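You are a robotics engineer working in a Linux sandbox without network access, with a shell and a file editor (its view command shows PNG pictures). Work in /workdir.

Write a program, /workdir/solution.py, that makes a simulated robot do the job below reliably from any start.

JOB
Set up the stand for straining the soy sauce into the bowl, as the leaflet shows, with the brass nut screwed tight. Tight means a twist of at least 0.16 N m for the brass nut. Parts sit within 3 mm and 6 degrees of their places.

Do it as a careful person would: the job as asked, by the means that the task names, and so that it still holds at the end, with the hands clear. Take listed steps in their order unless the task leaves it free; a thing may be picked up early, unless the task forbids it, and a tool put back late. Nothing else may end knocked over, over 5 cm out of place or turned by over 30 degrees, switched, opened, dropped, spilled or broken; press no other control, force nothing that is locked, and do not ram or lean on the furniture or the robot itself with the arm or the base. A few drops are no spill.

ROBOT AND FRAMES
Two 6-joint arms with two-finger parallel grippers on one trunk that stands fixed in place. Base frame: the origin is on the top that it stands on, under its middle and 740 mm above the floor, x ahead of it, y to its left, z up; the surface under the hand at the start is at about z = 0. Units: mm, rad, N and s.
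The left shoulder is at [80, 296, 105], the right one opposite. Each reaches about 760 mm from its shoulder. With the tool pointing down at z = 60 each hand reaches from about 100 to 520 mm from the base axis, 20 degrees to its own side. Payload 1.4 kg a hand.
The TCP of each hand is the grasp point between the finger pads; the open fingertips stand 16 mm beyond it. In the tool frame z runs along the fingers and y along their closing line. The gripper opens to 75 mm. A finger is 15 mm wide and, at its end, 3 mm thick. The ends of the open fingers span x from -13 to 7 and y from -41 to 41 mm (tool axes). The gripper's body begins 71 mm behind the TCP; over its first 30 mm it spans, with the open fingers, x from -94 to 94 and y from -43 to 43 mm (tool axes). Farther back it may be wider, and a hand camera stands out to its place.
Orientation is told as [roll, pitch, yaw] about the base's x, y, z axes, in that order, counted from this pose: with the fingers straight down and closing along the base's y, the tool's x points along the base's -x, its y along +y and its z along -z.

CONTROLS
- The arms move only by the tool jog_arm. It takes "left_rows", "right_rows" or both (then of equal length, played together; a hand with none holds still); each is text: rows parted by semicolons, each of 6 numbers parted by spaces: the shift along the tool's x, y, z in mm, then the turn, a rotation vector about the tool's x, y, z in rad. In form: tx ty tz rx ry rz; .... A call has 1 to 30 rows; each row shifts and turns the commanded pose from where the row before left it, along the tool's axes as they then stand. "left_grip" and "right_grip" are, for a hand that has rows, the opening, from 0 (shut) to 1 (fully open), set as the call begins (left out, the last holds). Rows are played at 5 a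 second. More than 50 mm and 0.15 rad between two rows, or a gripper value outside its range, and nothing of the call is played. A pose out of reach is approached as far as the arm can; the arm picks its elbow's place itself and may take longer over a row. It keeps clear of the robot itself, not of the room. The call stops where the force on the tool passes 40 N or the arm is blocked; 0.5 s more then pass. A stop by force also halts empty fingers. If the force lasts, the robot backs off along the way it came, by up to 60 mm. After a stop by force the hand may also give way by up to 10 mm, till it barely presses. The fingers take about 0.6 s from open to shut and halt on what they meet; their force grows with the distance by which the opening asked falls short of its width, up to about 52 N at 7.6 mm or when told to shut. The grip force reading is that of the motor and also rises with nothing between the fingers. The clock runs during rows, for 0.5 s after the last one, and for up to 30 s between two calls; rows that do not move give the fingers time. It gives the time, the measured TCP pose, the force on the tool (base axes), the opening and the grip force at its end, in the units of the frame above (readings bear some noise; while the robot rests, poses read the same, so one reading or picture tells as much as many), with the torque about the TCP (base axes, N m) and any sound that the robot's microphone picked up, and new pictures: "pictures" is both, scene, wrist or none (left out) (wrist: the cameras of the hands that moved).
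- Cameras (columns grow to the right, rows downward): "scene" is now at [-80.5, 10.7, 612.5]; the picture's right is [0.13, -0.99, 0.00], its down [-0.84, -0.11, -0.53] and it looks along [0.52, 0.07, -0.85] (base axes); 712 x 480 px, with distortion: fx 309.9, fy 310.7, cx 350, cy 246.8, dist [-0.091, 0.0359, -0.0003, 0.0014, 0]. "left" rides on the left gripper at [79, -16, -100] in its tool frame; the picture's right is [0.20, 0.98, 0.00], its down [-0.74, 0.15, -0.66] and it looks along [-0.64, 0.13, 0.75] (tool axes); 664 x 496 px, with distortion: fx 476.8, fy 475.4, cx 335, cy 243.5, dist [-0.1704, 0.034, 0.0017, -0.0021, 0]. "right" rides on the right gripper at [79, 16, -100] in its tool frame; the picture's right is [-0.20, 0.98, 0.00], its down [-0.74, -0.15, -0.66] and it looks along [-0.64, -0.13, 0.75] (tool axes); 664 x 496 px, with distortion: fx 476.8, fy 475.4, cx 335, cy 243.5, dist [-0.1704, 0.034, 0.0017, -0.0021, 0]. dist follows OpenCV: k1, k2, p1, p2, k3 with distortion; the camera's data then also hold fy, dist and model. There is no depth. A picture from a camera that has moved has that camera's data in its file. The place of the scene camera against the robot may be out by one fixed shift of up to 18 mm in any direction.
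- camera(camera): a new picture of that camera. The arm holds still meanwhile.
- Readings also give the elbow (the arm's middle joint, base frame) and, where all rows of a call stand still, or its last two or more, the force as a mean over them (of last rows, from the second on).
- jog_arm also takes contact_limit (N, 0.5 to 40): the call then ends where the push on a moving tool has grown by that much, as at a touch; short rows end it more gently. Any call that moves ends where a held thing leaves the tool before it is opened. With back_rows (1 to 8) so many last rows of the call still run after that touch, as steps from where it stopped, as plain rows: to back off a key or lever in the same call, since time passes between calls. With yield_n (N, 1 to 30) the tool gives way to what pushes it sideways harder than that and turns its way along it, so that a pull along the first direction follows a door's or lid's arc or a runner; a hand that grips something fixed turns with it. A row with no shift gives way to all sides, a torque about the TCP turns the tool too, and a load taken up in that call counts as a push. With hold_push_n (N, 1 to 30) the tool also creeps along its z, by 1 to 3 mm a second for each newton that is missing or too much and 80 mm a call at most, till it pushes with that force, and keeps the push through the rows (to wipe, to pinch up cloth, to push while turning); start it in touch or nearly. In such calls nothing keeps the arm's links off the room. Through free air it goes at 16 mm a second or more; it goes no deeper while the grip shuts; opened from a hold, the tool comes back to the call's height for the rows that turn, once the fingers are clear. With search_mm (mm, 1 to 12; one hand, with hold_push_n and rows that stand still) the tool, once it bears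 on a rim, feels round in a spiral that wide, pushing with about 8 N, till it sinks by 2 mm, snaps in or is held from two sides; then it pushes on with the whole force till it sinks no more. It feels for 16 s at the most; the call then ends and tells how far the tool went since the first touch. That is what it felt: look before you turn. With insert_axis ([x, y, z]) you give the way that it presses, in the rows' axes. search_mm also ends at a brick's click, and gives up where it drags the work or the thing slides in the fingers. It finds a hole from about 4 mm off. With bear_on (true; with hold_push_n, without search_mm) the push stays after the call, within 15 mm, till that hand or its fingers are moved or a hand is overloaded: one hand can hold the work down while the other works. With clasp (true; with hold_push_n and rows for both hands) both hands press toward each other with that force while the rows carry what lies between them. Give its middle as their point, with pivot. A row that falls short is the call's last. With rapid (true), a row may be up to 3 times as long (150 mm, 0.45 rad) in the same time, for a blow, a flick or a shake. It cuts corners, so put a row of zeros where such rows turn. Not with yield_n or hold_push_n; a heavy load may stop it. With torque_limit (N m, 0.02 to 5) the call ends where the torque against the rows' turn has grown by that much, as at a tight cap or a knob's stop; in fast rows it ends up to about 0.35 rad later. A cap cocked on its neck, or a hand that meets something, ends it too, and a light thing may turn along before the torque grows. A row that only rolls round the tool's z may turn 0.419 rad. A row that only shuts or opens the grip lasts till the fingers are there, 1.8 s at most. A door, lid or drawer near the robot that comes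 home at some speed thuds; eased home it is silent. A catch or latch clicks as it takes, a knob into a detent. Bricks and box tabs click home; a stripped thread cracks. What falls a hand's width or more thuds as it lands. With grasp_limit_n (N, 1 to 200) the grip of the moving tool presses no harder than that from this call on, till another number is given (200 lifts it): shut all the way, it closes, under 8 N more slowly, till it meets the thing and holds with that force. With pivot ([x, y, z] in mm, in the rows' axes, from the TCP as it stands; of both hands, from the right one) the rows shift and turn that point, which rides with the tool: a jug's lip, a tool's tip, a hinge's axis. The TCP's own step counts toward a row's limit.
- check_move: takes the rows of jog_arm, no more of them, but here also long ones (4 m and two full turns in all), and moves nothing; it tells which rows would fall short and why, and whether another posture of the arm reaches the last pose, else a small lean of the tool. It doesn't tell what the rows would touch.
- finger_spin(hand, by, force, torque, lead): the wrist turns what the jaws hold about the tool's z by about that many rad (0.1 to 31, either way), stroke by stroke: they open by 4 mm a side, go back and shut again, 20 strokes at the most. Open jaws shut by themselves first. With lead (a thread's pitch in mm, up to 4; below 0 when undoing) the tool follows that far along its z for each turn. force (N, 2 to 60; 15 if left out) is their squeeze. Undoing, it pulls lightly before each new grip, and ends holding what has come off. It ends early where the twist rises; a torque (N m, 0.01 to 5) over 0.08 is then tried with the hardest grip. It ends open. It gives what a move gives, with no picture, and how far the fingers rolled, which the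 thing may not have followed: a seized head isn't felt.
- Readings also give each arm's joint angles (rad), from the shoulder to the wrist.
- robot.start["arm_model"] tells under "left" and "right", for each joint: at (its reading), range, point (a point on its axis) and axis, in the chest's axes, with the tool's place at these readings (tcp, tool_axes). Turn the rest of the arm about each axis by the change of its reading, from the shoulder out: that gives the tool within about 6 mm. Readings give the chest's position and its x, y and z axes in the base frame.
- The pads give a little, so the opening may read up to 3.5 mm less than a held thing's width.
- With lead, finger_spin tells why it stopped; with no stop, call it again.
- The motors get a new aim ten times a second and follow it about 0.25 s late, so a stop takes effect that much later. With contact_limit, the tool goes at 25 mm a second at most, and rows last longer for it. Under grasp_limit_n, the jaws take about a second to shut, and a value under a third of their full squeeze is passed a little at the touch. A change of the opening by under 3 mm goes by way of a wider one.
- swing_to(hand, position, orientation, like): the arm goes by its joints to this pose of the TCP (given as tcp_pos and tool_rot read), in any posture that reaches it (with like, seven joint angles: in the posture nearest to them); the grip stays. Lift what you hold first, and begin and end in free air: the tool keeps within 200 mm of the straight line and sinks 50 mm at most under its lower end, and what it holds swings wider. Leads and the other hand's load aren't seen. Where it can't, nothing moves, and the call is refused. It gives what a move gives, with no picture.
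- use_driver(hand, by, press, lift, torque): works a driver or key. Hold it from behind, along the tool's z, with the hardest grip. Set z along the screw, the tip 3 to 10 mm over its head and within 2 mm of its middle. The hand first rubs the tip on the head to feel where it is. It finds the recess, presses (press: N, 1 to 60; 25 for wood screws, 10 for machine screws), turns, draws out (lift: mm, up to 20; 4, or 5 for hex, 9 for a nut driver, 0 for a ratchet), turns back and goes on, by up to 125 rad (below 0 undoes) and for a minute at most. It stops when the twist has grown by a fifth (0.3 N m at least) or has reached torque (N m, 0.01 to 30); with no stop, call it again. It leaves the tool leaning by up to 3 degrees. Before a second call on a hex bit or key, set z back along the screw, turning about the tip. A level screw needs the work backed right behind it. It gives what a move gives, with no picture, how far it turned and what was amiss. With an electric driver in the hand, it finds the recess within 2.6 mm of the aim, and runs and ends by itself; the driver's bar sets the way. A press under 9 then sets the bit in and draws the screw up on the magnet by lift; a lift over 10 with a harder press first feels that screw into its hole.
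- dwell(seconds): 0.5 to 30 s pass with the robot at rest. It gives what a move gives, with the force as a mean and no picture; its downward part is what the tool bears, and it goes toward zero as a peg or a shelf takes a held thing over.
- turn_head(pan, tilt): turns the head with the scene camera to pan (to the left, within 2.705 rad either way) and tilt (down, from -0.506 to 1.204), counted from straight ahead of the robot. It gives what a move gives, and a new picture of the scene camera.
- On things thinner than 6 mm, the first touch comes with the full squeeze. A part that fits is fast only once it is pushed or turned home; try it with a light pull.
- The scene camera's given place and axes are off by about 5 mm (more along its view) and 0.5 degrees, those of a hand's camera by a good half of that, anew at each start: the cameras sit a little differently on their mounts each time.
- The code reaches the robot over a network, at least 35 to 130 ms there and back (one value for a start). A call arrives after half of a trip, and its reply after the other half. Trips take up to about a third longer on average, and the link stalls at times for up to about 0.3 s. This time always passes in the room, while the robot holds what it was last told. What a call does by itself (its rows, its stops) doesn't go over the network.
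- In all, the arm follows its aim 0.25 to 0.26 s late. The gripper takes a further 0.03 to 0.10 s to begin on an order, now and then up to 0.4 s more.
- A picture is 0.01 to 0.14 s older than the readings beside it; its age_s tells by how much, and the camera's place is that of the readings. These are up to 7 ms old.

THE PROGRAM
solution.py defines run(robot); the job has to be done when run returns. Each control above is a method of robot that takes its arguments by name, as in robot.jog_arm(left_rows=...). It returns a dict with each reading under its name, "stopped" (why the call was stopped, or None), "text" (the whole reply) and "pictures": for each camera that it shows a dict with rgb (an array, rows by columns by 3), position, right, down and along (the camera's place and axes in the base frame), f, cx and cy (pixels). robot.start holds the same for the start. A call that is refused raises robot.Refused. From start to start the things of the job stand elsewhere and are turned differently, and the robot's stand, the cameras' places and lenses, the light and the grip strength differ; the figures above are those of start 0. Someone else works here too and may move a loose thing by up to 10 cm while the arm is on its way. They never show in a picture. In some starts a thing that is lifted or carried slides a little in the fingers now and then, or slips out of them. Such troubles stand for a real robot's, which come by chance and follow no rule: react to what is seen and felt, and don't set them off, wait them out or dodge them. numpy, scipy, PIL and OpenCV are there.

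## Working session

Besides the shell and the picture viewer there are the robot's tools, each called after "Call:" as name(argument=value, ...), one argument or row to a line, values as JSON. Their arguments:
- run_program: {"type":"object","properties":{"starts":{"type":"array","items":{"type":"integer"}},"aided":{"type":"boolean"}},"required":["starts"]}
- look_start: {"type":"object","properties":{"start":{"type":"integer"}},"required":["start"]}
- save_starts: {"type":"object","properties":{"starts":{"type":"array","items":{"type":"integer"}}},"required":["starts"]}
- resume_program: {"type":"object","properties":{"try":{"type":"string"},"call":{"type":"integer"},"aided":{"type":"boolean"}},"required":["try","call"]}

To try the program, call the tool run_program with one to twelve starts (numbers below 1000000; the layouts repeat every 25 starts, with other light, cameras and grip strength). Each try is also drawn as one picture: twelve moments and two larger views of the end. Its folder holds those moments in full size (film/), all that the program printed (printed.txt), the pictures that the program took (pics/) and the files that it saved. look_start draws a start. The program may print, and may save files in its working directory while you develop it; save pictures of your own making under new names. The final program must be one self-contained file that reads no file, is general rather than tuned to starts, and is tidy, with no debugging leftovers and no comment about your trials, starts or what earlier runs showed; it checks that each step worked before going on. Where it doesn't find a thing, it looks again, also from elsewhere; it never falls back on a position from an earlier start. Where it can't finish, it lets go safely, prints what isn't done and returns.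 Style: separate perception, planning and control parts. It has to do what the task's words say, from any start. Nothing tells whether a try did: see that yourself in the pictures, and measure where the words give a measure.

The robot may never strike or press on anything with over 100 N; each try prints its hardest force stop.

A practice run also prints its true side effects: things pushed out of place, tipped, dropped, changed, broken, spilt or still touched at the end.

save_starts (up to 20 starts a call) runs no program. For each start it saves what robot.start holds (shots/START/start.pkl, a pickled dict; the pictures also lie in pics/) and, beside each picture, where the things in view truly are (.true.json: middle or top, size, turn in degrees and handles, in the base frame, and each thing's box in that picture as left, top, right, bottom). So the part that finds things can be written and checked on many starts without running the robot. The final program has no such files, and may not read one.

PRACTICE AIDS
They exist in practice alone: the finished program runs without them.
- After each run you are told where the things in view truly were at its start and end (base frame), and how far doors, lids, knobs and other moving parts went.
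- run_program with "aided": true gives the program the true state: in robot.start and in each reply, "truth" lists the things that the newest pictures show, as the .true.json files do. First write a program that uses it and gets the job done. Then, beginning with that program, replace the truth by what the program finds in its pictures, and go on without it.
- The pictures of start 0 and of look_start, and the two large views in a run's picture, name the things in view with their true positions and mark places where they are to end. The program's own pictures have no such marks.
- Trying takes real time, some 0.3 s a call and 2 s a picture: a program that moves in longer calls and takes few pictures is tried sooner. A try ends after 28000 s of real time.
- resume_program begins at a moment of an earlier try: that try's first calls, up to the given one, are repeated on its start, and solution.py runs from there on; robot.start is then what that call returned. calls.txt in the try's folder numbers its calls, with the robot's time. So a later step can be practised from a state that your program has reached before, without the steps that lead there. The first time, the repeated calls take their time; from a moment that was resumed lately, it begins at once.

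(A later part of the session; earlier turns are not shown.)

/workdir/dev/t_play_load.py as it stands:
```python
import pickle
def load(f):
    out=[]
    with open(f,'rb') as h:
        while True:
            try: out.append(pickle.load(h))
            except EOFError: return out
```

```bash
cd /workdir; cat src/60_scout.py src/62_porter.py
```

```text
# =============================================================================
# The job: looking
# =============================================================================

SURVEY_PANS = (-0.6, 0.0, 0.6)
SEARCH_ORDER = ("bowl", "spacer", "gauze disc", "nut", "basket", "lower arm", "upper arm", "cup", "funnel")
PART_KINDS = {step.part: step.kind for step in STEPS}
LIKELY, SURE = 0.55, 0.76   # scores of a sighting that is worth a closer look, and of one that needs none


class Scout:
    """Moves the cameras about to find things and to make sure of them."""

    def __init__(self, rig):
        self.rig, self.world = rig, rig.world
        self.things = {}

    def look(self, name):
        """Take a picture and fit all trusted things to it.  Returns it, and how well it bears each one out."""
        view = self.world.view(name, self.rig.picture(name))
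        verdict = self.world.register(view, [body for body in self.world.bodies if body.trusted])
        for body, support in verdict.items():
            if support < 0.3 and body.carrier is None and body.kind.width and max(verdict.values()) > 0.6:
                body.trusted = False
        return view, verdict

    def aim(self, target, distance, elevation, unlike=(), hands=None, ahead=()):
        """Bring the camera of an empty hand to a clear view of a point.  Returns that hand, or None."""
        hands = hands or [hand for hand in self.rig.hands.values() if not hand.arm.load]
        for crowded in (True, False):
            choices = [(cost + index, hand, posture) for hand in hands for index, (cost, posture) in enumerate(
                viewpoints(Room(self.world, hand.arm, ahead=ahead), target, distance, elevation, unlike)[:3])]
            for _, hand, posture in sorted(choices, key=lambda choice: choice[0]):
                with suppress(Setback):
                    self.rig.go(hand, posture)
                    return hand
            if crowded:
                for hand in hands:
                    self.rig.park(hand)
        return None

    def scene_views(self, tilt):
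        """Pictures of the whole table from the head, with the arms out of the way."""
        for hand in self.rig.hands.values():
            self.rig.park(hand)
        return [self.world.view("scene", self.rig.call("turn_head", pan=pan, tilt=tilt)["pictures"]["scene"])
                for pan in SURVEY_PANS]

    def note(self, name, kind, pose):
        """Believe a thing to lie about so."""
        if name not in self.things:
            self.things[name] = self.world.add(kind)
        self.things[name].put(None, pose, resting_spread(kind, pose))
        return self.things[name]

    def survey(self):
        """Find everything roughly from the head, then make sure of it from near by."""
        for hand in self.rig.hands.values():
            for opening in (25.0, FULL_OPENING):
                hand.set_opening(opening)
                self.world.align_fingers(hand.arm, self.rig.picture(hand.side))
        views = self.survey_furniture()
        self.note("post", POST, self.things["green board"].pose() @ POST_HOLDER)
        for name in SEARCH_ORDER:
            self.note(name, PART_KINDS[name], find(self.world, views, PART_KINDS[name]).pose)
        for hand in self.rig.hands.values():
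            board = self.things["green board" if hand.side == "left" else "blue board"]
            for body, distance in ((self.things["base"], 430.0), (board, 340.0)):
                if self.aim(body.pose()[:3, 3], distance, 0.75, hands=[hand]):
                    self.look(hand.side)
            self.rig.park(hand)

    def survey_furniture(self):
        """Find the landmarks and the larger obstacles.  Returns the head's pictures."""
        for tilt in (1.0, 0.85, 1.15):
            views = self.scene_views(tilt)
            for name, kind in FURNITURE.items():
                skip = [self.things.get(name)]
                if kind is LEAFLET:
                    spot = self.things["base"].pose()[:2, 3] + (250, -170)
                    sighting = sight(self.world, clearest_view(views, spot, 200), kind, spot, 150, skip)
                else:
                    sighting = find(self.world, views, kind, skip)
                self.note(name, kind, sighting.pose).trusted = kind.solid in FLAT_SOLIDS and sighting.score > 0.6
            landmarks = [body for body in self.world.bodies if body.solid in FLAT_SOLIDS]
            if all(body.trusted for body in landmarks):
                for view in views:
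                    self.world.register(view, landmarks)
                self.world.table_depth = table_spots(self.world, views)
                return views
        raise Setback("the base and the two boards were not all found")

    def doubtful(self):
        """The parts that have only been seen from afar, or are not where they were."""
        return {name: body for name, body in self.things.items() if body.kind.width and not body.trusted}

    def clear_doubts(self, needed):
        """Look closely at all doubtful parts and search for those that are missing, at any rate for the needed one."""
        for name in sorted(self.doubtful(), key=lambda name: self.things[name].pose()[1, 3]):
            if not self.things[name].trusted:
                self.inspect(name)
        for name, body in self.doubtful().items():
            if not body.trusted:
                self.seek(name, thorough=body is needed)
        if not needed.trusted:
            raise Setback("it was not found")

    def confirm(self, view, name, spot, reach):
        """Trust a part if a close picture shows it plainly near a spot.  Returns the sighting's score.

        A missing part that looks much like it is trusted instead if it fits better.
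        """
        doubtful, kind = self.doubtful(), self.things[name].kind
        rivals = {name: kind} | {other: body.kind for other, body in doubtful.items()
                                 if body.kind.colour == kind.colour and body.kind is not kind and body.kind is not POST}
        for groups in (1, None):
            sightings = {other: sight(self.world, view, rival, spot, reach, doubtful.values(), groups)
                         for other, rival in rivals.items()}
            winner = max(sightings, key=lambda other: sightings[other].score)
            if sightings[winner].score > 0.9:
                break
        if sightings[winner].score > SURE:
            if winner != name:
                x, y, _ = rivals[winner].centre(self.things[winner].pose())
                self.note(name, kind, shift(x, y, 0) @ kind.resting_poses[0][0])
            body = self.note(winner, rivals[winner], sightings[winner].pose)
            body.trusted = self.world.register(view, [body]).get(body, 0.0) >= SEEN
        return sightings[name].score

    def inspect(self, name):
        """Look closely where a part is believed to be, and again from elsewhere while it seems to be near."""
        body, unlike = self.things[name], []
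        for _ in range(3):
            spot = body.kind.centre(body.pose())
            hand = self.aim(spot, 200 + 1.2 * body.solid.radius, 0.75, unlike)
            if not hand:
                break
            view = self.look(hand.side)[0]
            unlike.append(view.source.camera()[:3, 2])
            score = self.confirm(view, name, spot[:2], 25.0)
            for other, neighbour in self.doubtful().items():
                centre = neighbour.kind.centre(neighbour.pose())
                seen = apply(inverse(view.source.camera()), centre[None])
                if (other != name and not neighbour.trusted and norm(seen[0]) < 380 and unit(seen[0])[2] > 0.88
                        and view.shows(seen)[0]):
                    self.confirm(view, other, centre[:2], 25.0)
            if body.trusted:
                break
            sighting = find(self.world, [view], body.kind, self.doubtful().values())
            if sighting.score > max(score, LIKELY):
                self.note(name, body.kind, sighting.pose)
            elif score < LIKELY:
                break
        return body.trusted

    def leads(self, name, thorough):
        """Sightings of a missing part: from the head, and if thorough from the hands all over the table."""
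        kind, vain = self.things[name].kind, []
        last_seen = kind.centre(self.things[name].pose())[:2]
        for tilt in (1.0, 1.15)[:1 + thorough]:
            views = self.scene_views(tilt)
            for _ in range(3):
                sighting = find(self.world, views, kind, self.doubtful().values(), vain)
                if sighting.score > 0:
                    vain.append(kind.centre(sighting.pose)[:2])
                    yield sighting
        for spot in sweep_spots(self.world, last_seen) if thorough else ():
            hand = self.aim(np.r_[spot, 20], 340.0, 0.9)
            if hand:
                sighting = find(self.world, [self.look(hand.side)[0]], kind, self.doubtful().values())
                if sighting.score > LIKELY:
                    yield sighting

    def seek(self, name, thorough):
        """Follow up leads till a part is found."""
        body = self.things[name]
        for sighting in self.leads(name, thorough):
            self.note(name, body.kind, sighting.pose)
            if self.inspect(name):
                return
# =============================================================================
# The job: taking up, carrying and setting down
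# =============================================================================

GRIP_FORCE = 28.0
EMPTY = 1.5                                         # the most that jaws read when shut on nothing
GRASPED = spread((2, 0.4, 2), (0.04, 0.06, 0.04))   # how far closing fingers may move a part (tool axes)
SLIDE = spread((4, 0.1, 4), (0.02, 0.1, 0.02))      # how far it may slide between them later
SWINGS = turn(Y, np.array([0, 0.25, -0.25, 0.5, -0.5, 0.8, -0.8]))


class Porter:
    """Takes parts up, carries them and sets them down, watching all the while."""

    def __init__(self, scout):
        self.scout, self.rig, self.world, self.things = scout, scout.rig, scout.world, scout.things

    def holder(self, part):
        """The hand that holds a part, if any."""
        return next((hand for hand in self.rig.hands.values() if hand.arm.load is part), None)

    def grasp(self, hand, part, off_centre=0.0, force=GRIP_FORCE):
        """Shut the fingers on a part that stands so far off their middle."""
        relative = shift(0, -off_centre, 0) @ inverse(hand.arm.pose()) @ part.pose()
        hand.close(force)
        if not max(part.kind.width - 4.5, EMPTY) < hand.arm.opening < part.kind.width + 4:
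            part.trusted = False
            hand.set_opening(opening_for(part.kind))
            raise Setback("the fingers did not close on it")
        part.put(hand.arm, relative, carried(inverse(relative), GRASPED), carried(inverse(relative), SLIDE))
        hand.take_load(part)

    def let_go(self, hand, carrier):
        """Open the fingers and draw them back; the part stays about where it is."""
        part, pose = hand.arm.load, hand.arm.load.pose()
        hand.take_load(None)
        part.put(carrier, pose if carrier is None else inverse(carrier.pose()) @ pose, resting_spread(part.kind, pose))
        hand.relax()
        hand.set_opening(opening_for(part.kind))
        with suppress(Setback):
            hand.glide(hand.arm.pose() @ shift(0, 0, -STAND_OFF), 70.0)

    def measure_hold(self, hand, cameras):
        """Measure anew how a part lies in the fingers.  Returns False where the pictures don't bear it out."""
        part, supports = hand.arm.load, []
        if hand.arm.opening < EMPTY:
            raise Setback("it has left the fingers")
        part.loosen(0.06)
        for side in cameras:
            view, verdict = self.scout.look(side)
            if part in verdict:
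                supports.append(verdict[part])
                if verdict[part] < 0.6 and self.world.relocate(
                        view, part, SWINGS @ part.relative(), part.slip, max(0.6, verdict[part] + 0.1)):
                    supports.append(1.0)
        return max(supports, default=1.0) >= SEEN

    def check_hold(self, hand, cameras=None):
        if not self.measure_hold(hand, cameras or [hand.side]):
            raise Setback("it has moved too far in the fingers")

    def pick(self, part, transfer):
        """Take a part from where it lies.  Returns the hand."""
        rise = max(LIFT, clearing_height(self.world, part))
        side, tool = transfer.pick(rise)
        hand, grip = self.rig.hands[side], inverse(part.pose()) @ tool
        self.rig.park(self.rig.other(hand))
        hand.set_opening(opening_for(part.kind))
        self.rig.go(hand, hand.arm.posture_for(tool @ shift(0, 0, -STAND_OFF)))
        for back in (20.0, 0.0, 0.0):
            before = part.pose()
            if self.scout.look(side)[1].get(part, 1.0) < SEEN or norm((part.pose() - before)[:3, 3]) > 10:
                part.trusted = False
                raise Setback("it is not where it was")
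            tool = part.pose() @ grip @ shift(0, 0, -back)
            if norm((tool - hand.arm.pose())[:3, 3]) > 4:
                hand.glide(tool)
            hand.trim(tool, np.zeros(3), 1.2 if back == 0 else 3.0)
        self.grasp(hand, part, (inverse(hand.arm.pose()) @ tool)[1, 3])
        hand.glide(shift(0, 0, rise) @ hand.arm.pose())
        self.check_hold(hand)
        return hand

    def carry(self, hand, pose):
        """Take a held part through free air to a pose."""
        self.rig.go(hand, hand.arm.posture_for(pose @ inverse(hand.arm.load.relative())))

    def set_down(self, hand, pose):
        """Stand a held part on a flat top."""
        part = hand.arm.load
        self.carry(hand, shift(0, 0, LIFT) @ pose)
        self.measure_hold(hand, [hand.side])
        tool = pose @ inverse(part.relative())
        hand.glide(shift(0, 0, 6) @ tool)
        hand.trim(shift(0, 0, 6) @ tool, np.zeros(3), 2.5)
        hand.glide(shift(0, 0, -1.5) @ tool, 15.0, free=False)
        self.let_go(hand, None)
        part.trusted = self.scout.look(hand.side)[1].get(part, 0.0) >= 0.6

    def put_aside(self, hand):
        """Set a held part down wherever there is room for it."""
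        part = hand.arm.load
        room = Room(self.world, hand.arm, [part], alone=True)
        self.rig.park(self.rig.other(hand))
        for batch in spare_poses(self.world, part):
            poses = products(batch, part.kind.symmetry)
            costs = hold_costs(room, part.kind, poses @ inverse(part.relative()), LIFT, least_gap=-1.0)
            if np.isfinite(costs).any():
                return self.set_down(hand, poses[costs.argmin()])
        raise Setback("there is no place to set it down")

    def bring(self, part, seat, rise):
        """Get a part into a hand that can reach its seat.  Returns the hand, and the part's pose on the seat."""
        for _ in range(4):
            hand = self.holder(part)
            if not hand:
                self.scout.clear_doubts(part)
            transfer = Transfer(self.world, part, seat, rise)
            hand = hand or self.pick(part, transfer)
            stop, pose = transfer.destination(hand.side)
            if stop is transfer.seat:
                return hand, pose
            self.set_down(hand, pose)
        raise Setback("no grip brought it to its seat")
```

```bash
cd /workdir; cat src/64_fitting.py src/70_job.py; cat dev/x_dev.py dev/x_n.py dev/mkres.py
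```

```text
# =============================================================================
# The job: fitting a part
# =============================================================================

HOVER = 14.0   # the height over the mouth of a seat to which a part is carried
NUDGES = [(0, 0), (0, 0), (1.5, 0), (-1.5, 0), (0, 1.5), (0, -1.5)]
LIGHT_PUSHES, FIRM_PUSHES = (0.8, 2.5), (2.5, 4.5, 7.0)


class Insertion:
    """Lowers a held part onto its seat, under the eyes of the other hand's camera."""

    def __init__(self, porter, hand, step, pose):
        self.porter, self.hand, self.step = porter, hand, step
        self.part, self.host = hand.arm.load, porter.things[step.host]
        self.seat = inverse(self.host.pose()) @ pose
        self.cameras = [hand.side]

    def tool_at(self, height, nudge=(0, 0)):
        return self.host.pose() @ shift(*nudge, height) @ self.seat @ inverse(self.part.relative())

    @property
    def tip(self):
        """The middle of the edge that touches first, in tool axes."""
        return (self.part.relative() @ inverse(self.seat) @ self.step.bearing)[:3, 3]

    @property
    def height(self):
        """How far the part is over its seat."""
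        return (inverse(self.host.pose() @ self.step.bearing) @ self.hand.arm.pose() @ shift(*self.tip))[2, 3]

    def ahead(self):
        """Poses of the tool that the other arm has to leave free."""
        return [self.tool_at(self.step.travel / 2), self.tool_at(0), self.tool_at(0) @ shift(0, 0, -STAND_OFF)]

    def watch(self):
        self.porter.check_hold(self.hand, self.cameras)

    def approach(self):
        """Carry the part over its seat, and have it looked at there from two sides."""
        self.porter.carry(self.hand, self.tool_at(self.step.travel + HOVER) @ self.part.relative())
        self.watch()
        witness, arm = self.porter.rig.other(self.hand), self.hand.arm
        mouth = (self.host.pose() @ self.step.bearing)[:3, 3] + self.step.travel * UP
        unlike = [arm.pose()[:3, 1]]
        witness.set_opening(FULL_OPENING)
        for _ in range(2):
            found = self.porter.scout.aim(mouth, 220.0, 0.3, unlike, [witness], self.ahead())
            self.cameras = [self.hand.side] + [witness.side] * bool(found)
            self.porter.measure_hold(self.hand, self.cameras[1:])
            unlike = [witness.arm.camera()[:3, 2], arm.camera()[:3, 2]]

    def line_up(self, nudge):
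        """Bring the part just over the mouth of its seat."""
        for height, tolerance in ((6.0, 1.2), (3.5, 0.7)):
            tool = self.tool_at(self.step.travel + height, nudge)
            if norm((tool - self.hand.arm.pose())[:3, 3]) > 5:
                self.hand.glide(tool, 25.0)
            self.hand.trim(tool, self.tip, tolerance)
            self.watch()
        self.hand.trim(self.tool_at(self.step.travel + 3.5, nudge), self.tip, 0.7)

    def lower_to(self, height, slack, pushes, nudge=(0, 0)):
        """Go down to a height, easing the part in where it sticks.  Returns whether it got within some slack of it."""
        self.hand.glide(self.tool_at(height, nudge), 10.0 + 0.6 * abs(self.height - height), free=False)
        self.watch()
        for push in pushes:
            if self.height < height + slack:
                break
            self.wiggle(self.tool_at(max(self.height - 2, height)), push)
            self.watch()
            if self.height > height + slack + 4:
                self.hand.glide(self.tool_at(max(self.height - 20, height)), 20.0, free=False)
        return self.height < height + slack

    def wiggle(self, tool, push):
        """Bear down gently while feeling round in a widening and narrowing spiral, and twisting a little."""
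        phases = np.arange(1, 25) / 24
        radii, angles = 3.0 * np.sin(np.pi * phases) ** 0.7, 6 * np.pi * phases
        tip = shift(*(tool @ shift(*self.tip))[:3, 3])
        twists = tip @ turn(Z, 0.05 * np.sin(4 * np.pi * phases)) @ inverse(tip)
        tools = shift(radii * np.cos(angles), radii * np.sin(angles), 0) @ twists @ tool
        self.hand.follow(self.hand.arm.posture_for(tools), force=-push * UP, free=False)
        self.hand.relax()

    def enter(self, nudge):
        """Go just into the mouth.  Returns whether the part went in."""
        depth = min(8.0, 0.5 * self.step.travel)
        return self.lower_to(self.step.travel - depth, max(depth - 3.5, 2.0), LIGHT_PUSHES, nudge)

    def drive_home(self):
        """Go by stages to a little beyond the seat.  Returns whether the part got there."""
        stages = np.linspace(self.height, 0, 2 + int(self.height / 45))[1:-1]
        return (all(self.lower_to(height, 12.0, FIRM_PUSHES) for height in stages)
                and (self.lower_to(-1.0, 2.5, FIRM_PUSHES) or self.lower_to(-1.0, 3.2, FIRM_PUSHES[1:])))

    def run(self):
        self.approach()
        for nudge in NUDGES:
            self.line_up(nudge)
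            if self.enter(nudge) and self.drive_home():
                return self.porter.let_go(self.hand, self.host)
        raise Setback("it would not go onto its seat")
# =============================================================================
# The job: the leaflet's steps
# =============================================================================

TRIES = 7


class Assembler:
    """Works through the leaflet, checks each step and sets right what goes wrong."""

    def __init__(self, robot):
        self.world = World()
        self.rig = Rig(robot, self.world)
        self.scout = Scout(self.rig)
        self.porter = Porter(self.scout)
        self.things = self.scout.things

    def seat_error(self, step):
        """The step from a part's seat to where it is, about the edge that bears; its symmetry is allowed for."""
        part = self.things[step.part]
        errors = to_step(inverse(self.things[step.host].pose() @ step.bearing)
                         @ part.pose() @ part.kind.symmetry @ shift(0, 0, step.mouth))
        return errors[norm(errors[:, 3:]).argmin()] * (1, 1, 1, 1, 1, part.kind.symmetry is not ROUND)

    def sits(self, step):
        error = self.seat_error(step)
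        return (norm(error[:2]) < step.play[0] + 2.5 and abs(error[2]) < 1.8
                and norm(error[3:5]) < 0.05 and abs(error[5]) < 0.085)

    def views_of_seat(self, step, cameras):
        """The cameras that stand ready, then some more that are brought to look from other sides."""
        yield from cameras
        unlike = [self.world.arms[side].camera()[:3, 2] for side in cameras]
        for _ in range(2):
            hand = self.scout.aim((self.things[step.host].pose() @ step.bearing)[:3, 3], 200.0, 0.45, unlike)
            if hand:
                unlike.append(hand.arm.camera()[:3, 2])
                yield hand.side

    def check_seat(self, step, cameras):
        """Make sure by pictures that a part sits on its seat, and from then on believe it held there."""
        part, host, about = self.things[step.part], self.things[step.host], shift(0, 0, step.mouth)
        part.put(host, part.relative(), carried(about, spread(3, 0.07)))
        part.trusted, support = True, 0.0
        for count, side in enumerate(self.views_of_seat(step, cameras), 1):
            view, verdict = self.scout.look(side)
            support = max(support, verdict.get(part, 0.0))
            if count >= len(cameras) and support >= SEEN and self.sits(step):
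                sideways, tilt, heading = step.play
                play = carried(about, spread((sideways, sideways, 0.2), (tilt, tilt, heading)))
                part.put(host, step.seat @ turn(Z, self.seat_error(step)[5]), play / 2, play)
                self.world.register(view, [part])
                return
        error = self.seat_error(step)
        self.scout.note(step.part, part.kind, part.pose()).trusted = support >= 0.6
        raise Setback(f"it lies {norm(error[:3]):.1f} mm and {np.degrees(norm(error[3:])):.0f} degrees off its seat")

    def trace_fall(self, hand, step):
        """Find out whether a part that has left the fingers fell onto its seat or hangs over it."""
        part, host = hand.arm.load, self.things[step.host]
        self.porter.let_go(hand, host)
        bearing = (host.pose() @ step.bearing)[:3, 3]
        x, y, _ = part.kind.centre(part.pose())
        if norm((part.pose() - host.pose() @ step.seat)[:2, 3]) < 30:
            seer = self.scout.aim(bearing + step.travel / 2 * UP, 200.0 + step.travel, 0.5)
            candidates = shift(0, 0, np.arange(0, step.travel + 8, 8)) @ step.seat
            part.trusted = False
            if seer and self.world.relocate(self.scout.look(seer.side)[0], part, candidates, spread(3, 0.06), 0.7):
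                return
        self.scout.note(step.part, part.kind, shift(x, y, 0) @ part.kind.resting_poses[0][0]).trusted = False

    def recover(self, step, regrasp):
        """After a setback, bring a part that was in a hand to a state from which the step can begin anew."""
        part = self.things[step.part]
        hand = self.porter.holder(part)
        if not hand:
            return
        hand.close(GRIP_FORCE)
        if hand.arm.opening < EMPTY:
            return self.trace_fall(hand, step)
        held = self.porter.measure_hold(hand, [hand.side])
        hand.glide(shift(0, 0, clearing_height(self.world, part)) @ hand.arm.pose())
        if regrasp or not held:
            self.porter.put_aside(hand)

    def fit(self, step):
        """One try at a step."""
        part, host, cameras = self.things[step.part], self.things[step.host], []
        if part.carrier is not host:
            hand, pose = self.porter.bring(part, host.pose() @ step.seat, step.travel + HOVER)
            insertion = Insertion(self.porter, hand, step, pose)
            insertion.run()
            cameras = insertion.cameras
        self.check_seat(step, cameras)

    def complete(self, step):
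        """Try a step till it has worked."""
        for attempt in range(TRIES):
            try:
                self.recover(step, regrasp=attempt % 2 == 0)
                return self.fit(step)
            except Setback as setback:
                print(f"{step.part}: {setback}")
        raise Setback(f"the {step.part} could not be fitted")

    def withdraw(self, step):
        """Set down what is held, and take both hands clear."""
        for _ in range(3):
            with suppress(Setback):
                self.recover(step, regrasp=True)
        for hand in list(self.rig.hands.values()) * 2:
            with suppress(Setback):
                self.rig.park(hand)


def run(robot):
    assembler, left = Assembler(robot), list(STEPS)
    try:
        assembler.rig.unfold()
        assembler.scout.survey()
        while left:
            assembler.complete(left[0])
            left.pop(0)
    except Setback as setback:
        print(f"Stopped: {setback}.  Not done: {', '.join(step.part for step in left)}.")
    assembler.withdraw((left or STEPS)[0])
# ---- development wrapper: logs, checkpoints
import pickle, time, traceback, io, sys
np.set_printoptions(precision=1, suppress=True, linewidth=200)
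class D: n=0; log=None; rec=None; t=0; scout=None; t0=time.time(); pic=None; truth={}; step=STEPS[0]
def say(*a):
    if D.log is None: D.log=open('log.txt','w'); D.rec=open('rec.pkl','wb')
    print(f'[{D.n} {D.t:.0f}s]',*a,file=D.log,flush=True)
def nm(b): return next((k for k,v in D.scout.things.items() if v is b),'?')
def wrap(cls,name):
    def deco(f):
        old=getattr(cls,name); setattr(cls,name,lambda self,*a,**k: f(old,self,*a,**k))
    return deco
@wrap(Scout,'__init__')
def _(old,self,rig):
    old(self,rig); D.scout=self; say('start')
@wrap(Rig,'call')
def _(old,self,control,**k):
    D.n+=1; r=old(self,control,**k); D.t=r.get('t',D.t)
    if r.get('pictures'): D.pic=(D.n,list(r['pictures'])[0])
    if r.get('stopped'): say('STOPPED',r['stopped'])
    for line in r.get('text','').split('\n'):
        if 'sound' in line.lower() or 'heard' in line.lower(): say('SOUND',line)
    if D.rec: pickle.dump(dict(k='call',n=D.n,control=control,args=k,rep={a:b for a,b in r.items() if a not in('pictures',)},cmd={s:h.command for s,h in self.hands.items()},post={s:h.arm.posture for s,h in self.hands.items()}),D.rec)
    return r
@wrap(World,'register')
def _(old,self,view,bodies,*a,**k):
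    self.recall(view); c0=view.source.camera(); t0=time.time()
    v=old(self,view,bodies,*a,**k); c1=view.source.camera()
    held=''
    for b in bodies:
        if isinstance(b.carrier,Arm) and b in v: held+=f' held {to_step(b.anchor@from_step(self.belief.mean[b.block])@inverse(b.anchor))*[1,1,1,1e3,1e3,1e3]}'
    say('  reg',D.pic,to_step(inverse(c0)@c1)*[1,1,1,1e3,1e3,1e3],f'{time.time()-t0:.1f}s',' '.join(f'{nm(b)[:7]}:{s:.2f}' for b,s in v.items()),held)
    pickle.dump(dict(k='reg',pic=D.pic,cam=c1,bodies=[(nm(b),b.pose()) for b in self.bodies],verdict={nm(b):s for b,s in v.items()},tools={s:(a.pose(),a.opening) for s,a in self.arms.items()}),D.rec); D.rec.flush()
    return v
@wrap(World,'relocate')
def _(old,self,view,body,*a,**k):
    p=body.pose(); r=old(self,view,body,*a,**k); say('RELOCATE',nm(body),r,to_step(inverse(p)@body.pose())*[1,1,1,1e3,1e3,1e3]); return r
@wrap(Body,'loosen')
def _(old,self,share=1.0):
    if share==1: say('SLIP',nm(self))
    old(self,share)
@wrap(World,'align_fingers')
def _(old,self,arm,p):
    s=old(self,arm,p); say('fingers',arm.side,f'{s:.2f}',self.belief.mean[arm.mount]*[1,1,1,1e3,1e3,1e3]); return s
@wrap(Scout,'note')
def _(old,self,name,kind,p):
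    say('note',name,kind.centre(p),f'tilt {tilt_of(p):.2f}'); return old(self,name,kind,p)
@wrap(Scout,'confirm')
def _(old,self,view,name,*a):
    s=old(self,view,name,*a); say('confirm',name,f'{s:.2f}',self.things[name].trusted); return s
@wrap(Scout,'seek')
def _(old,self,name,thorough):
    say('SEEK',name,thorough); return old(self,name,thorough)
@wrap(Scout,'aim')
def _(old,self,*a,**k):
    h=old(self,*a,**k)
    if h: c=h.arm.camera(); say('aim',h.side,a[0],'dir',np.round(c[:3,2],2).tolist(),f'range {norm(c[:3,3]-a[0]):.0f}')
    else: say('NO VIEWPOINT',a[0])
    return h
def err(h,tool):
    p=h.arm.pose(); return np.r_[p[:3,3]-tool[:3,3],to_step(p@inverse(tool))[3:]*1e3]
@wrap(Hand,'glide')
def _(old,self,tool,*a,**k):
    d=tool[:3,3]-self.arm.pose()[:3,3]; old(self,tool,*a,**k); say('glide',self.side,d,'err',err(self,tool),'F',self.rig.reply[self.side+'_force'],self.arm.opening)
@wrap(Hand,'trim')
def _(old,self,tool,point,*a,**k):
    n=D.n; old(self,tool,point,*a,**k); say('trim',D.n-n,'err',(apply(self.arm.pose(),point[None])-apply(tool,point[None]))[0],err(self,tool)[3:],'bias',self.leads.mean[:,0]*1e3,'f',np.round(self.leads.mean[:,1],2).tolist())
@wrap(Hand,'travel')
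def _(old,self,c):
    old(self,c); say('travel',self.side,len(c),np.round(c[-1],2).tolist(),'short',(c[-1]-self.arm.posture)*1e3)
@wrap(Hand,'set_opening')
def _(old,self,o,**k):
    old(self,o,**k); say('opening',self.side,o,'->',self.arm.opening,self.rig.reply[self.side+'_gripper_force'])
@wrap(Insertion,'wiggle')
def _(old,self,tool,push):
    p=self.hand.arm.pose(); old(self,tool,push); say('WIGGLE',push,err(self.hand,p))
@wrap(Insertion,'line_up')
def _(old,self,nudge):
    say('LINEUP',nudge); old(self,nudge)
@wrap(Porter,'measure_hold')
def _(old,self,h,c):
    r=old(self,h,c); p=h.arm.load; st=D.step; off=inverse(self.things[st.host].pose()@st.seat)@p.pose()
    g=inverse(p.relative()); say('hold',nm(p),r,'tcp',g[:3,3],'z',np.round(g[:3,2],2).tolist(),'| off',apply(off,np.array([(0,0,st.mouth)]))[0]-(0,0,st.mouth),off[:2,2]*1e3,f'yaw {np.arctan2(off[1,0],off[0,0])*1e3:.0f}'); return r
@wrap(Porter,'set_down')
def _(old,self,h,p):
    say('SETDOWN',p[:3,3],f'tilt {tilt_of(p):.2f}'); old(self,h,p)
@wrap(Assembler,'sits')
def _(old,self,st):
    r=old(self,st); say('seat',st.part,r,self.seat_error(st)*[1,1,1,1e3,1e3,1e3]); return r
@wrap(Assembler,'complete')
def _(old,self,st):
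    D.step=st; say('=====',st.part); old(self,st); say('DONE',st.part,f'real {time.time()-D.t0:.0f}s'); checkpoint(st.part.split()[0])
@wrap(Scout,'survey')
def _(old,self):
    say('survey'); old(self); checkpoint('survey')
_oi=Setback.__init__
def _si(self,*a): _oi(self,*a); say('SETBACK',*a)
Setback.__init__=_si
KINDS=[*FURNITURE.values(),*PART_KINDS.values()]
def checkpoint(tag):
    s=D.scout; W=s.world; ref=lambda c: None if c is None else c.side if isinstance(c,Arm) else nm(c)
    pickle.dump(dict(n=D.n,mean=W.belief.mean,cov=W.belief.covariance,white=W.white,depth=W.table_depth,told=W.head.told,
        bodies=[(nm(b),KINDS.index(b.kind),ref(b.carrier),b.anchor,b.trusted,b.slip) for b in W.bodies],
        arms={k:(a.readings,a.lag,a.opening,ref(a.load),a.looks) for k,a in W.arms.items()},
        hands={k:(h.command,h.way,h.leads.mean,h.leads.covariance) for k,h in s.rig.hands.items()}),open(f'ck_{tag}.pkl','wb'))
    say('CHECKPOINT',tag,D.n)
def restore(robot,path):
    c=pickle.load(open(path,'rb')) if isinstance(path,str) else pickle.loads(path)
    class R0:
        start=robot.start if 'left_joint angles' in robot.start else robot.dwell(seconds=.5)
        def __getattr__(s,k): return getattr(robot,k)
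    A=Assembler(R0()); W,s,rig=A.world,A.scout,A.rig; D.n=c['n']+('left_joint angles' not in robot.start); say('restored')
    for name,k,*_ in c['bodies']: s.things[name]=W.add(KINDS[k])
    get=lambda r: None if r is None else W.arms.get(r) or s.things[r]
    for name,_,car,anchor,tr,slip in c['bodies']: b=s.things[name]; b.carrier,b.anchor,b.trusted,b.slip=get(car),anchor,tr,slip
    W.belief.mean,W.belief.covariance,W.white,W.table_depth,W.head.told=c['mean'],c['cov'],c['white'],c['depth'],c['told']
    for k,a in W.arms.items(): a.readings,a.lag,a.opening,l,a.looks=c['arms'][k]; a.load=get(l)
    for k,h in rig.hands.items(): h.command,h.way,h.leads.mean,h.leads.covariance=c['hands'][k]
    return A
_run=run
def run(robot):
    try: (RUN if 'RUN' in globals() else _run)(robot)
    except BaseException as e:
        say(traceback.format_exc()); print(traceback.format_exc()[-600:])
    print(f'end {D.n} calls {D.t:.0f}s real {time.time()-D.t0:.0f}s')
def RUN(robot):
    A=restore(robot,CK); step=D.step=STEPS[7]; W=A.world; nut,post=A.things['nut'],A.things['post']
    for attempt in range(4):
        try:
            A.recover(step,False)
            hand,pose=A.porter.bring(nut,post.pose()@step.seat,step.travel+HOVER)
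            if attempt==0:
                q=hand.arm.posture
                for k in range(3):
                    hand.travel([q,q+(.15,-.1,-.1,.1,.1,.2),q]); A.porter.check_hold(hand)
            A.porter.carry(hand,shift(0,0,40)@pose); A.porter.check_hold(hand)
            break
        except Setback: pass
    ins=Insertion(A.porter,hand,step,pose); grip=inverse(nut.relative())
    first,last=longest_stroke(Room(W,hand.arm,[nut],alone=True),NUT,post.pose()@step.seat,grip); say('stroke',first,last)
    ins.seat=step.seat@turn(Z,first)
    tool=lambda h,a,back=0: post.pose()@shift(0,0,h)@step.seat@turn(Z,a)@grip@shift(0,0,-back)
    ins.ahead=lambda:[tool(8,a) for a in np.linspace(first,last,4)]
    ins.approach(); ins.line_up((0,0)); grip=inverse(nut.relative())
    say('ENTER',ins.enter((0,0))); grip=inverse(nut.relative()); h=ins.height; say('H',h)
    def sweep(h,a,b,force=NO_FORCE,n=3,free=False):
        cs=np.linspace(a,b,n+1)
        for u,v in zip(cs,cs[1:]):
            angles=np.linspace(u,v,2+int(abs(u-v)/0.09))[1:]; path=hand.arm.posture_for(np.array([tool(h,x) for x in [*angles,angles[-1]]]))
            hand.follow(path,force,free=free); r=A.rig.reply
            say('sweep',round(v,2),'err',err(hand,tool(h,v)),'F',r[hand.side+'_force'],'M',r[hand.side+'_moment'],hand.arm.opening)
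    sweep(h,first,last,-1.5*UP); ins.watch(); say('H',ins.height); h=ins.height
    checkpoint('nut1')
    for k in range(8):
        p=nut.pose(); hand.take_load(None); nut.put(post,inverse(post.pose())@p,spread(1.5,.05)); hand.relax(); hand.set_opening(42)
        sweep(h,last,first,n=1,free=True)
        for s in ins.cameras: A.scout.look(s)
        e=A.seat_error(step); say('NUT',e*[1,1,1,1e3,1e3,1e3]); h=e[2]
        hand.trim(tool(h,first),np.zeros(3),1.0); hand.close(15)
        sweep(h,first,last,-1.0*UP)
# python3 dev/mkres.py 017_start0 upper dev/x_n.py  -> solution.py resuming from that checkpoint
import sys,glob,base64,zlib,pickle,os
run=glob.glob(f'/workdir/runs/{sys.argv[1]}*')[0]; raw=open(f'{run}/ck_{sys.argv[2]}.pkl','rb').read()
open('/workdir/dev/x_ck.py','w').write(f'import base64,zlib\nCK=zlib.decompress(base64.b64decode({base64.b64encode(zlib.compress(raw))!r}))\n')
os.system('cd /workdir; python3 build.py dev/x_dev.py dev/x_ck.py '+' '.join(sys.argv[3:]))
print('call',pickle.loads(raw)['n'])
```

```bash
cd /workdir; ls runs | tail -20; ls runs/019_start0; cat dev/show.py dev/calls.py
```

```text
012_start21
012_start22
012_start23
012_start24
013_start0
013_start26
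013_start28
014_start0
014_start25
015_start0
016_start0
016_start2
016_start6
016_start8
017_start0
017_start2
017_start6
017_start8
018_start0
019_start0
calls.txt
ck_nut1.pkl
film
film.png
log.txt
pics
printed.txt
rec.pkl
solution.py
from tru import *
from t_play_load import load
import sys,os
KK={**FURNITURE,**PART_KINDS}
def pic(run,n,name):
    f=f'{run}/pics/{n:03d}_{name}'; j=json.load(open(f+'.json')); j['rgb']=cv2.imread(f+'.png')[...,::-1].copy(); return j
def rundir(t): return glob.glob(f'/workdir/runs/{t}*')[0]
def picmap(run,R):
    calls=[(r['n'],r['args'].get('camera','scene')) for r in R if r['k']=='call' and r['control'] in('camera','turn_head')]
    files=sorted((int(os.path.basename(f).split('_')[0]),os.path.basename(f)[:-4].split('_')[1]) for f in glob.glob(run+'/pics/*.png')); 
    return dict(zip(calls[::-1],files[::-1]))
if __name__=='__main__':
    run=rundir(sys.argv[1]); R=load(run+'/rec.pkl'); M=picmap(run,R); ims=[]; raw='raw' in sys.argv; zoom='zoom' in sys.argv
    for n in [int(a) for a in sys.argv[2:] if a.isdigit()]:
        key=[k for k in M if k[0]==n][0]; v=View(pic(run,*M[key])); rr=[r for r in R if r['k']=='reg' and r['pic'][0]==n]; sc=2 if zoom else 1
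        im=cv2.resize(v.rgb[...,::-1],None,fx=sc,fy=sc,interpolation=cv2.INTER_CUBIC)
        if rr and not raw: im=overlay(v,rr[-1]['cam'],[(KK[k].solid,p) for k,p in rr[-1]['bodies']],sc)
        if zoom: im=im[140:640,330:1000].copy()
        cv2.putText(im,str(key),(5,20),0,.6,(0,255,255),2); ims.append(im)
    mont(ims,'/workdir/view/m1.png',min(len(ims),2 if len(ims)<=4 else 3),1 if len(ims)<=4 else .8)
from show import *
run=rundir(sys.argv[1]); R=[r for r in load(run+'/rec.pkl') if r['k']=='call']; side=sys.argv[2]; a,b=int(sys.argv[3]),int(sys.argv[4])
np.set_printoptions(precision=1,linewidth=200,formatter={'float':lambda x:f'{x:6.1f}'}); q0=None
for r in R:
    if a<=r['n']<=b and r['control']!='camera':
        q=read_joints(r['rep'],side); q0=q if q0 is None else q0
        print(r['n'],'cmd',(r['cmd'][side]-q0)*1e3,'read',(q-q0)*1e3,'lag',(q-r['cmd'][side])*1e3,r['rep'][side+'_force'])
print(weight_torques(q0))
```

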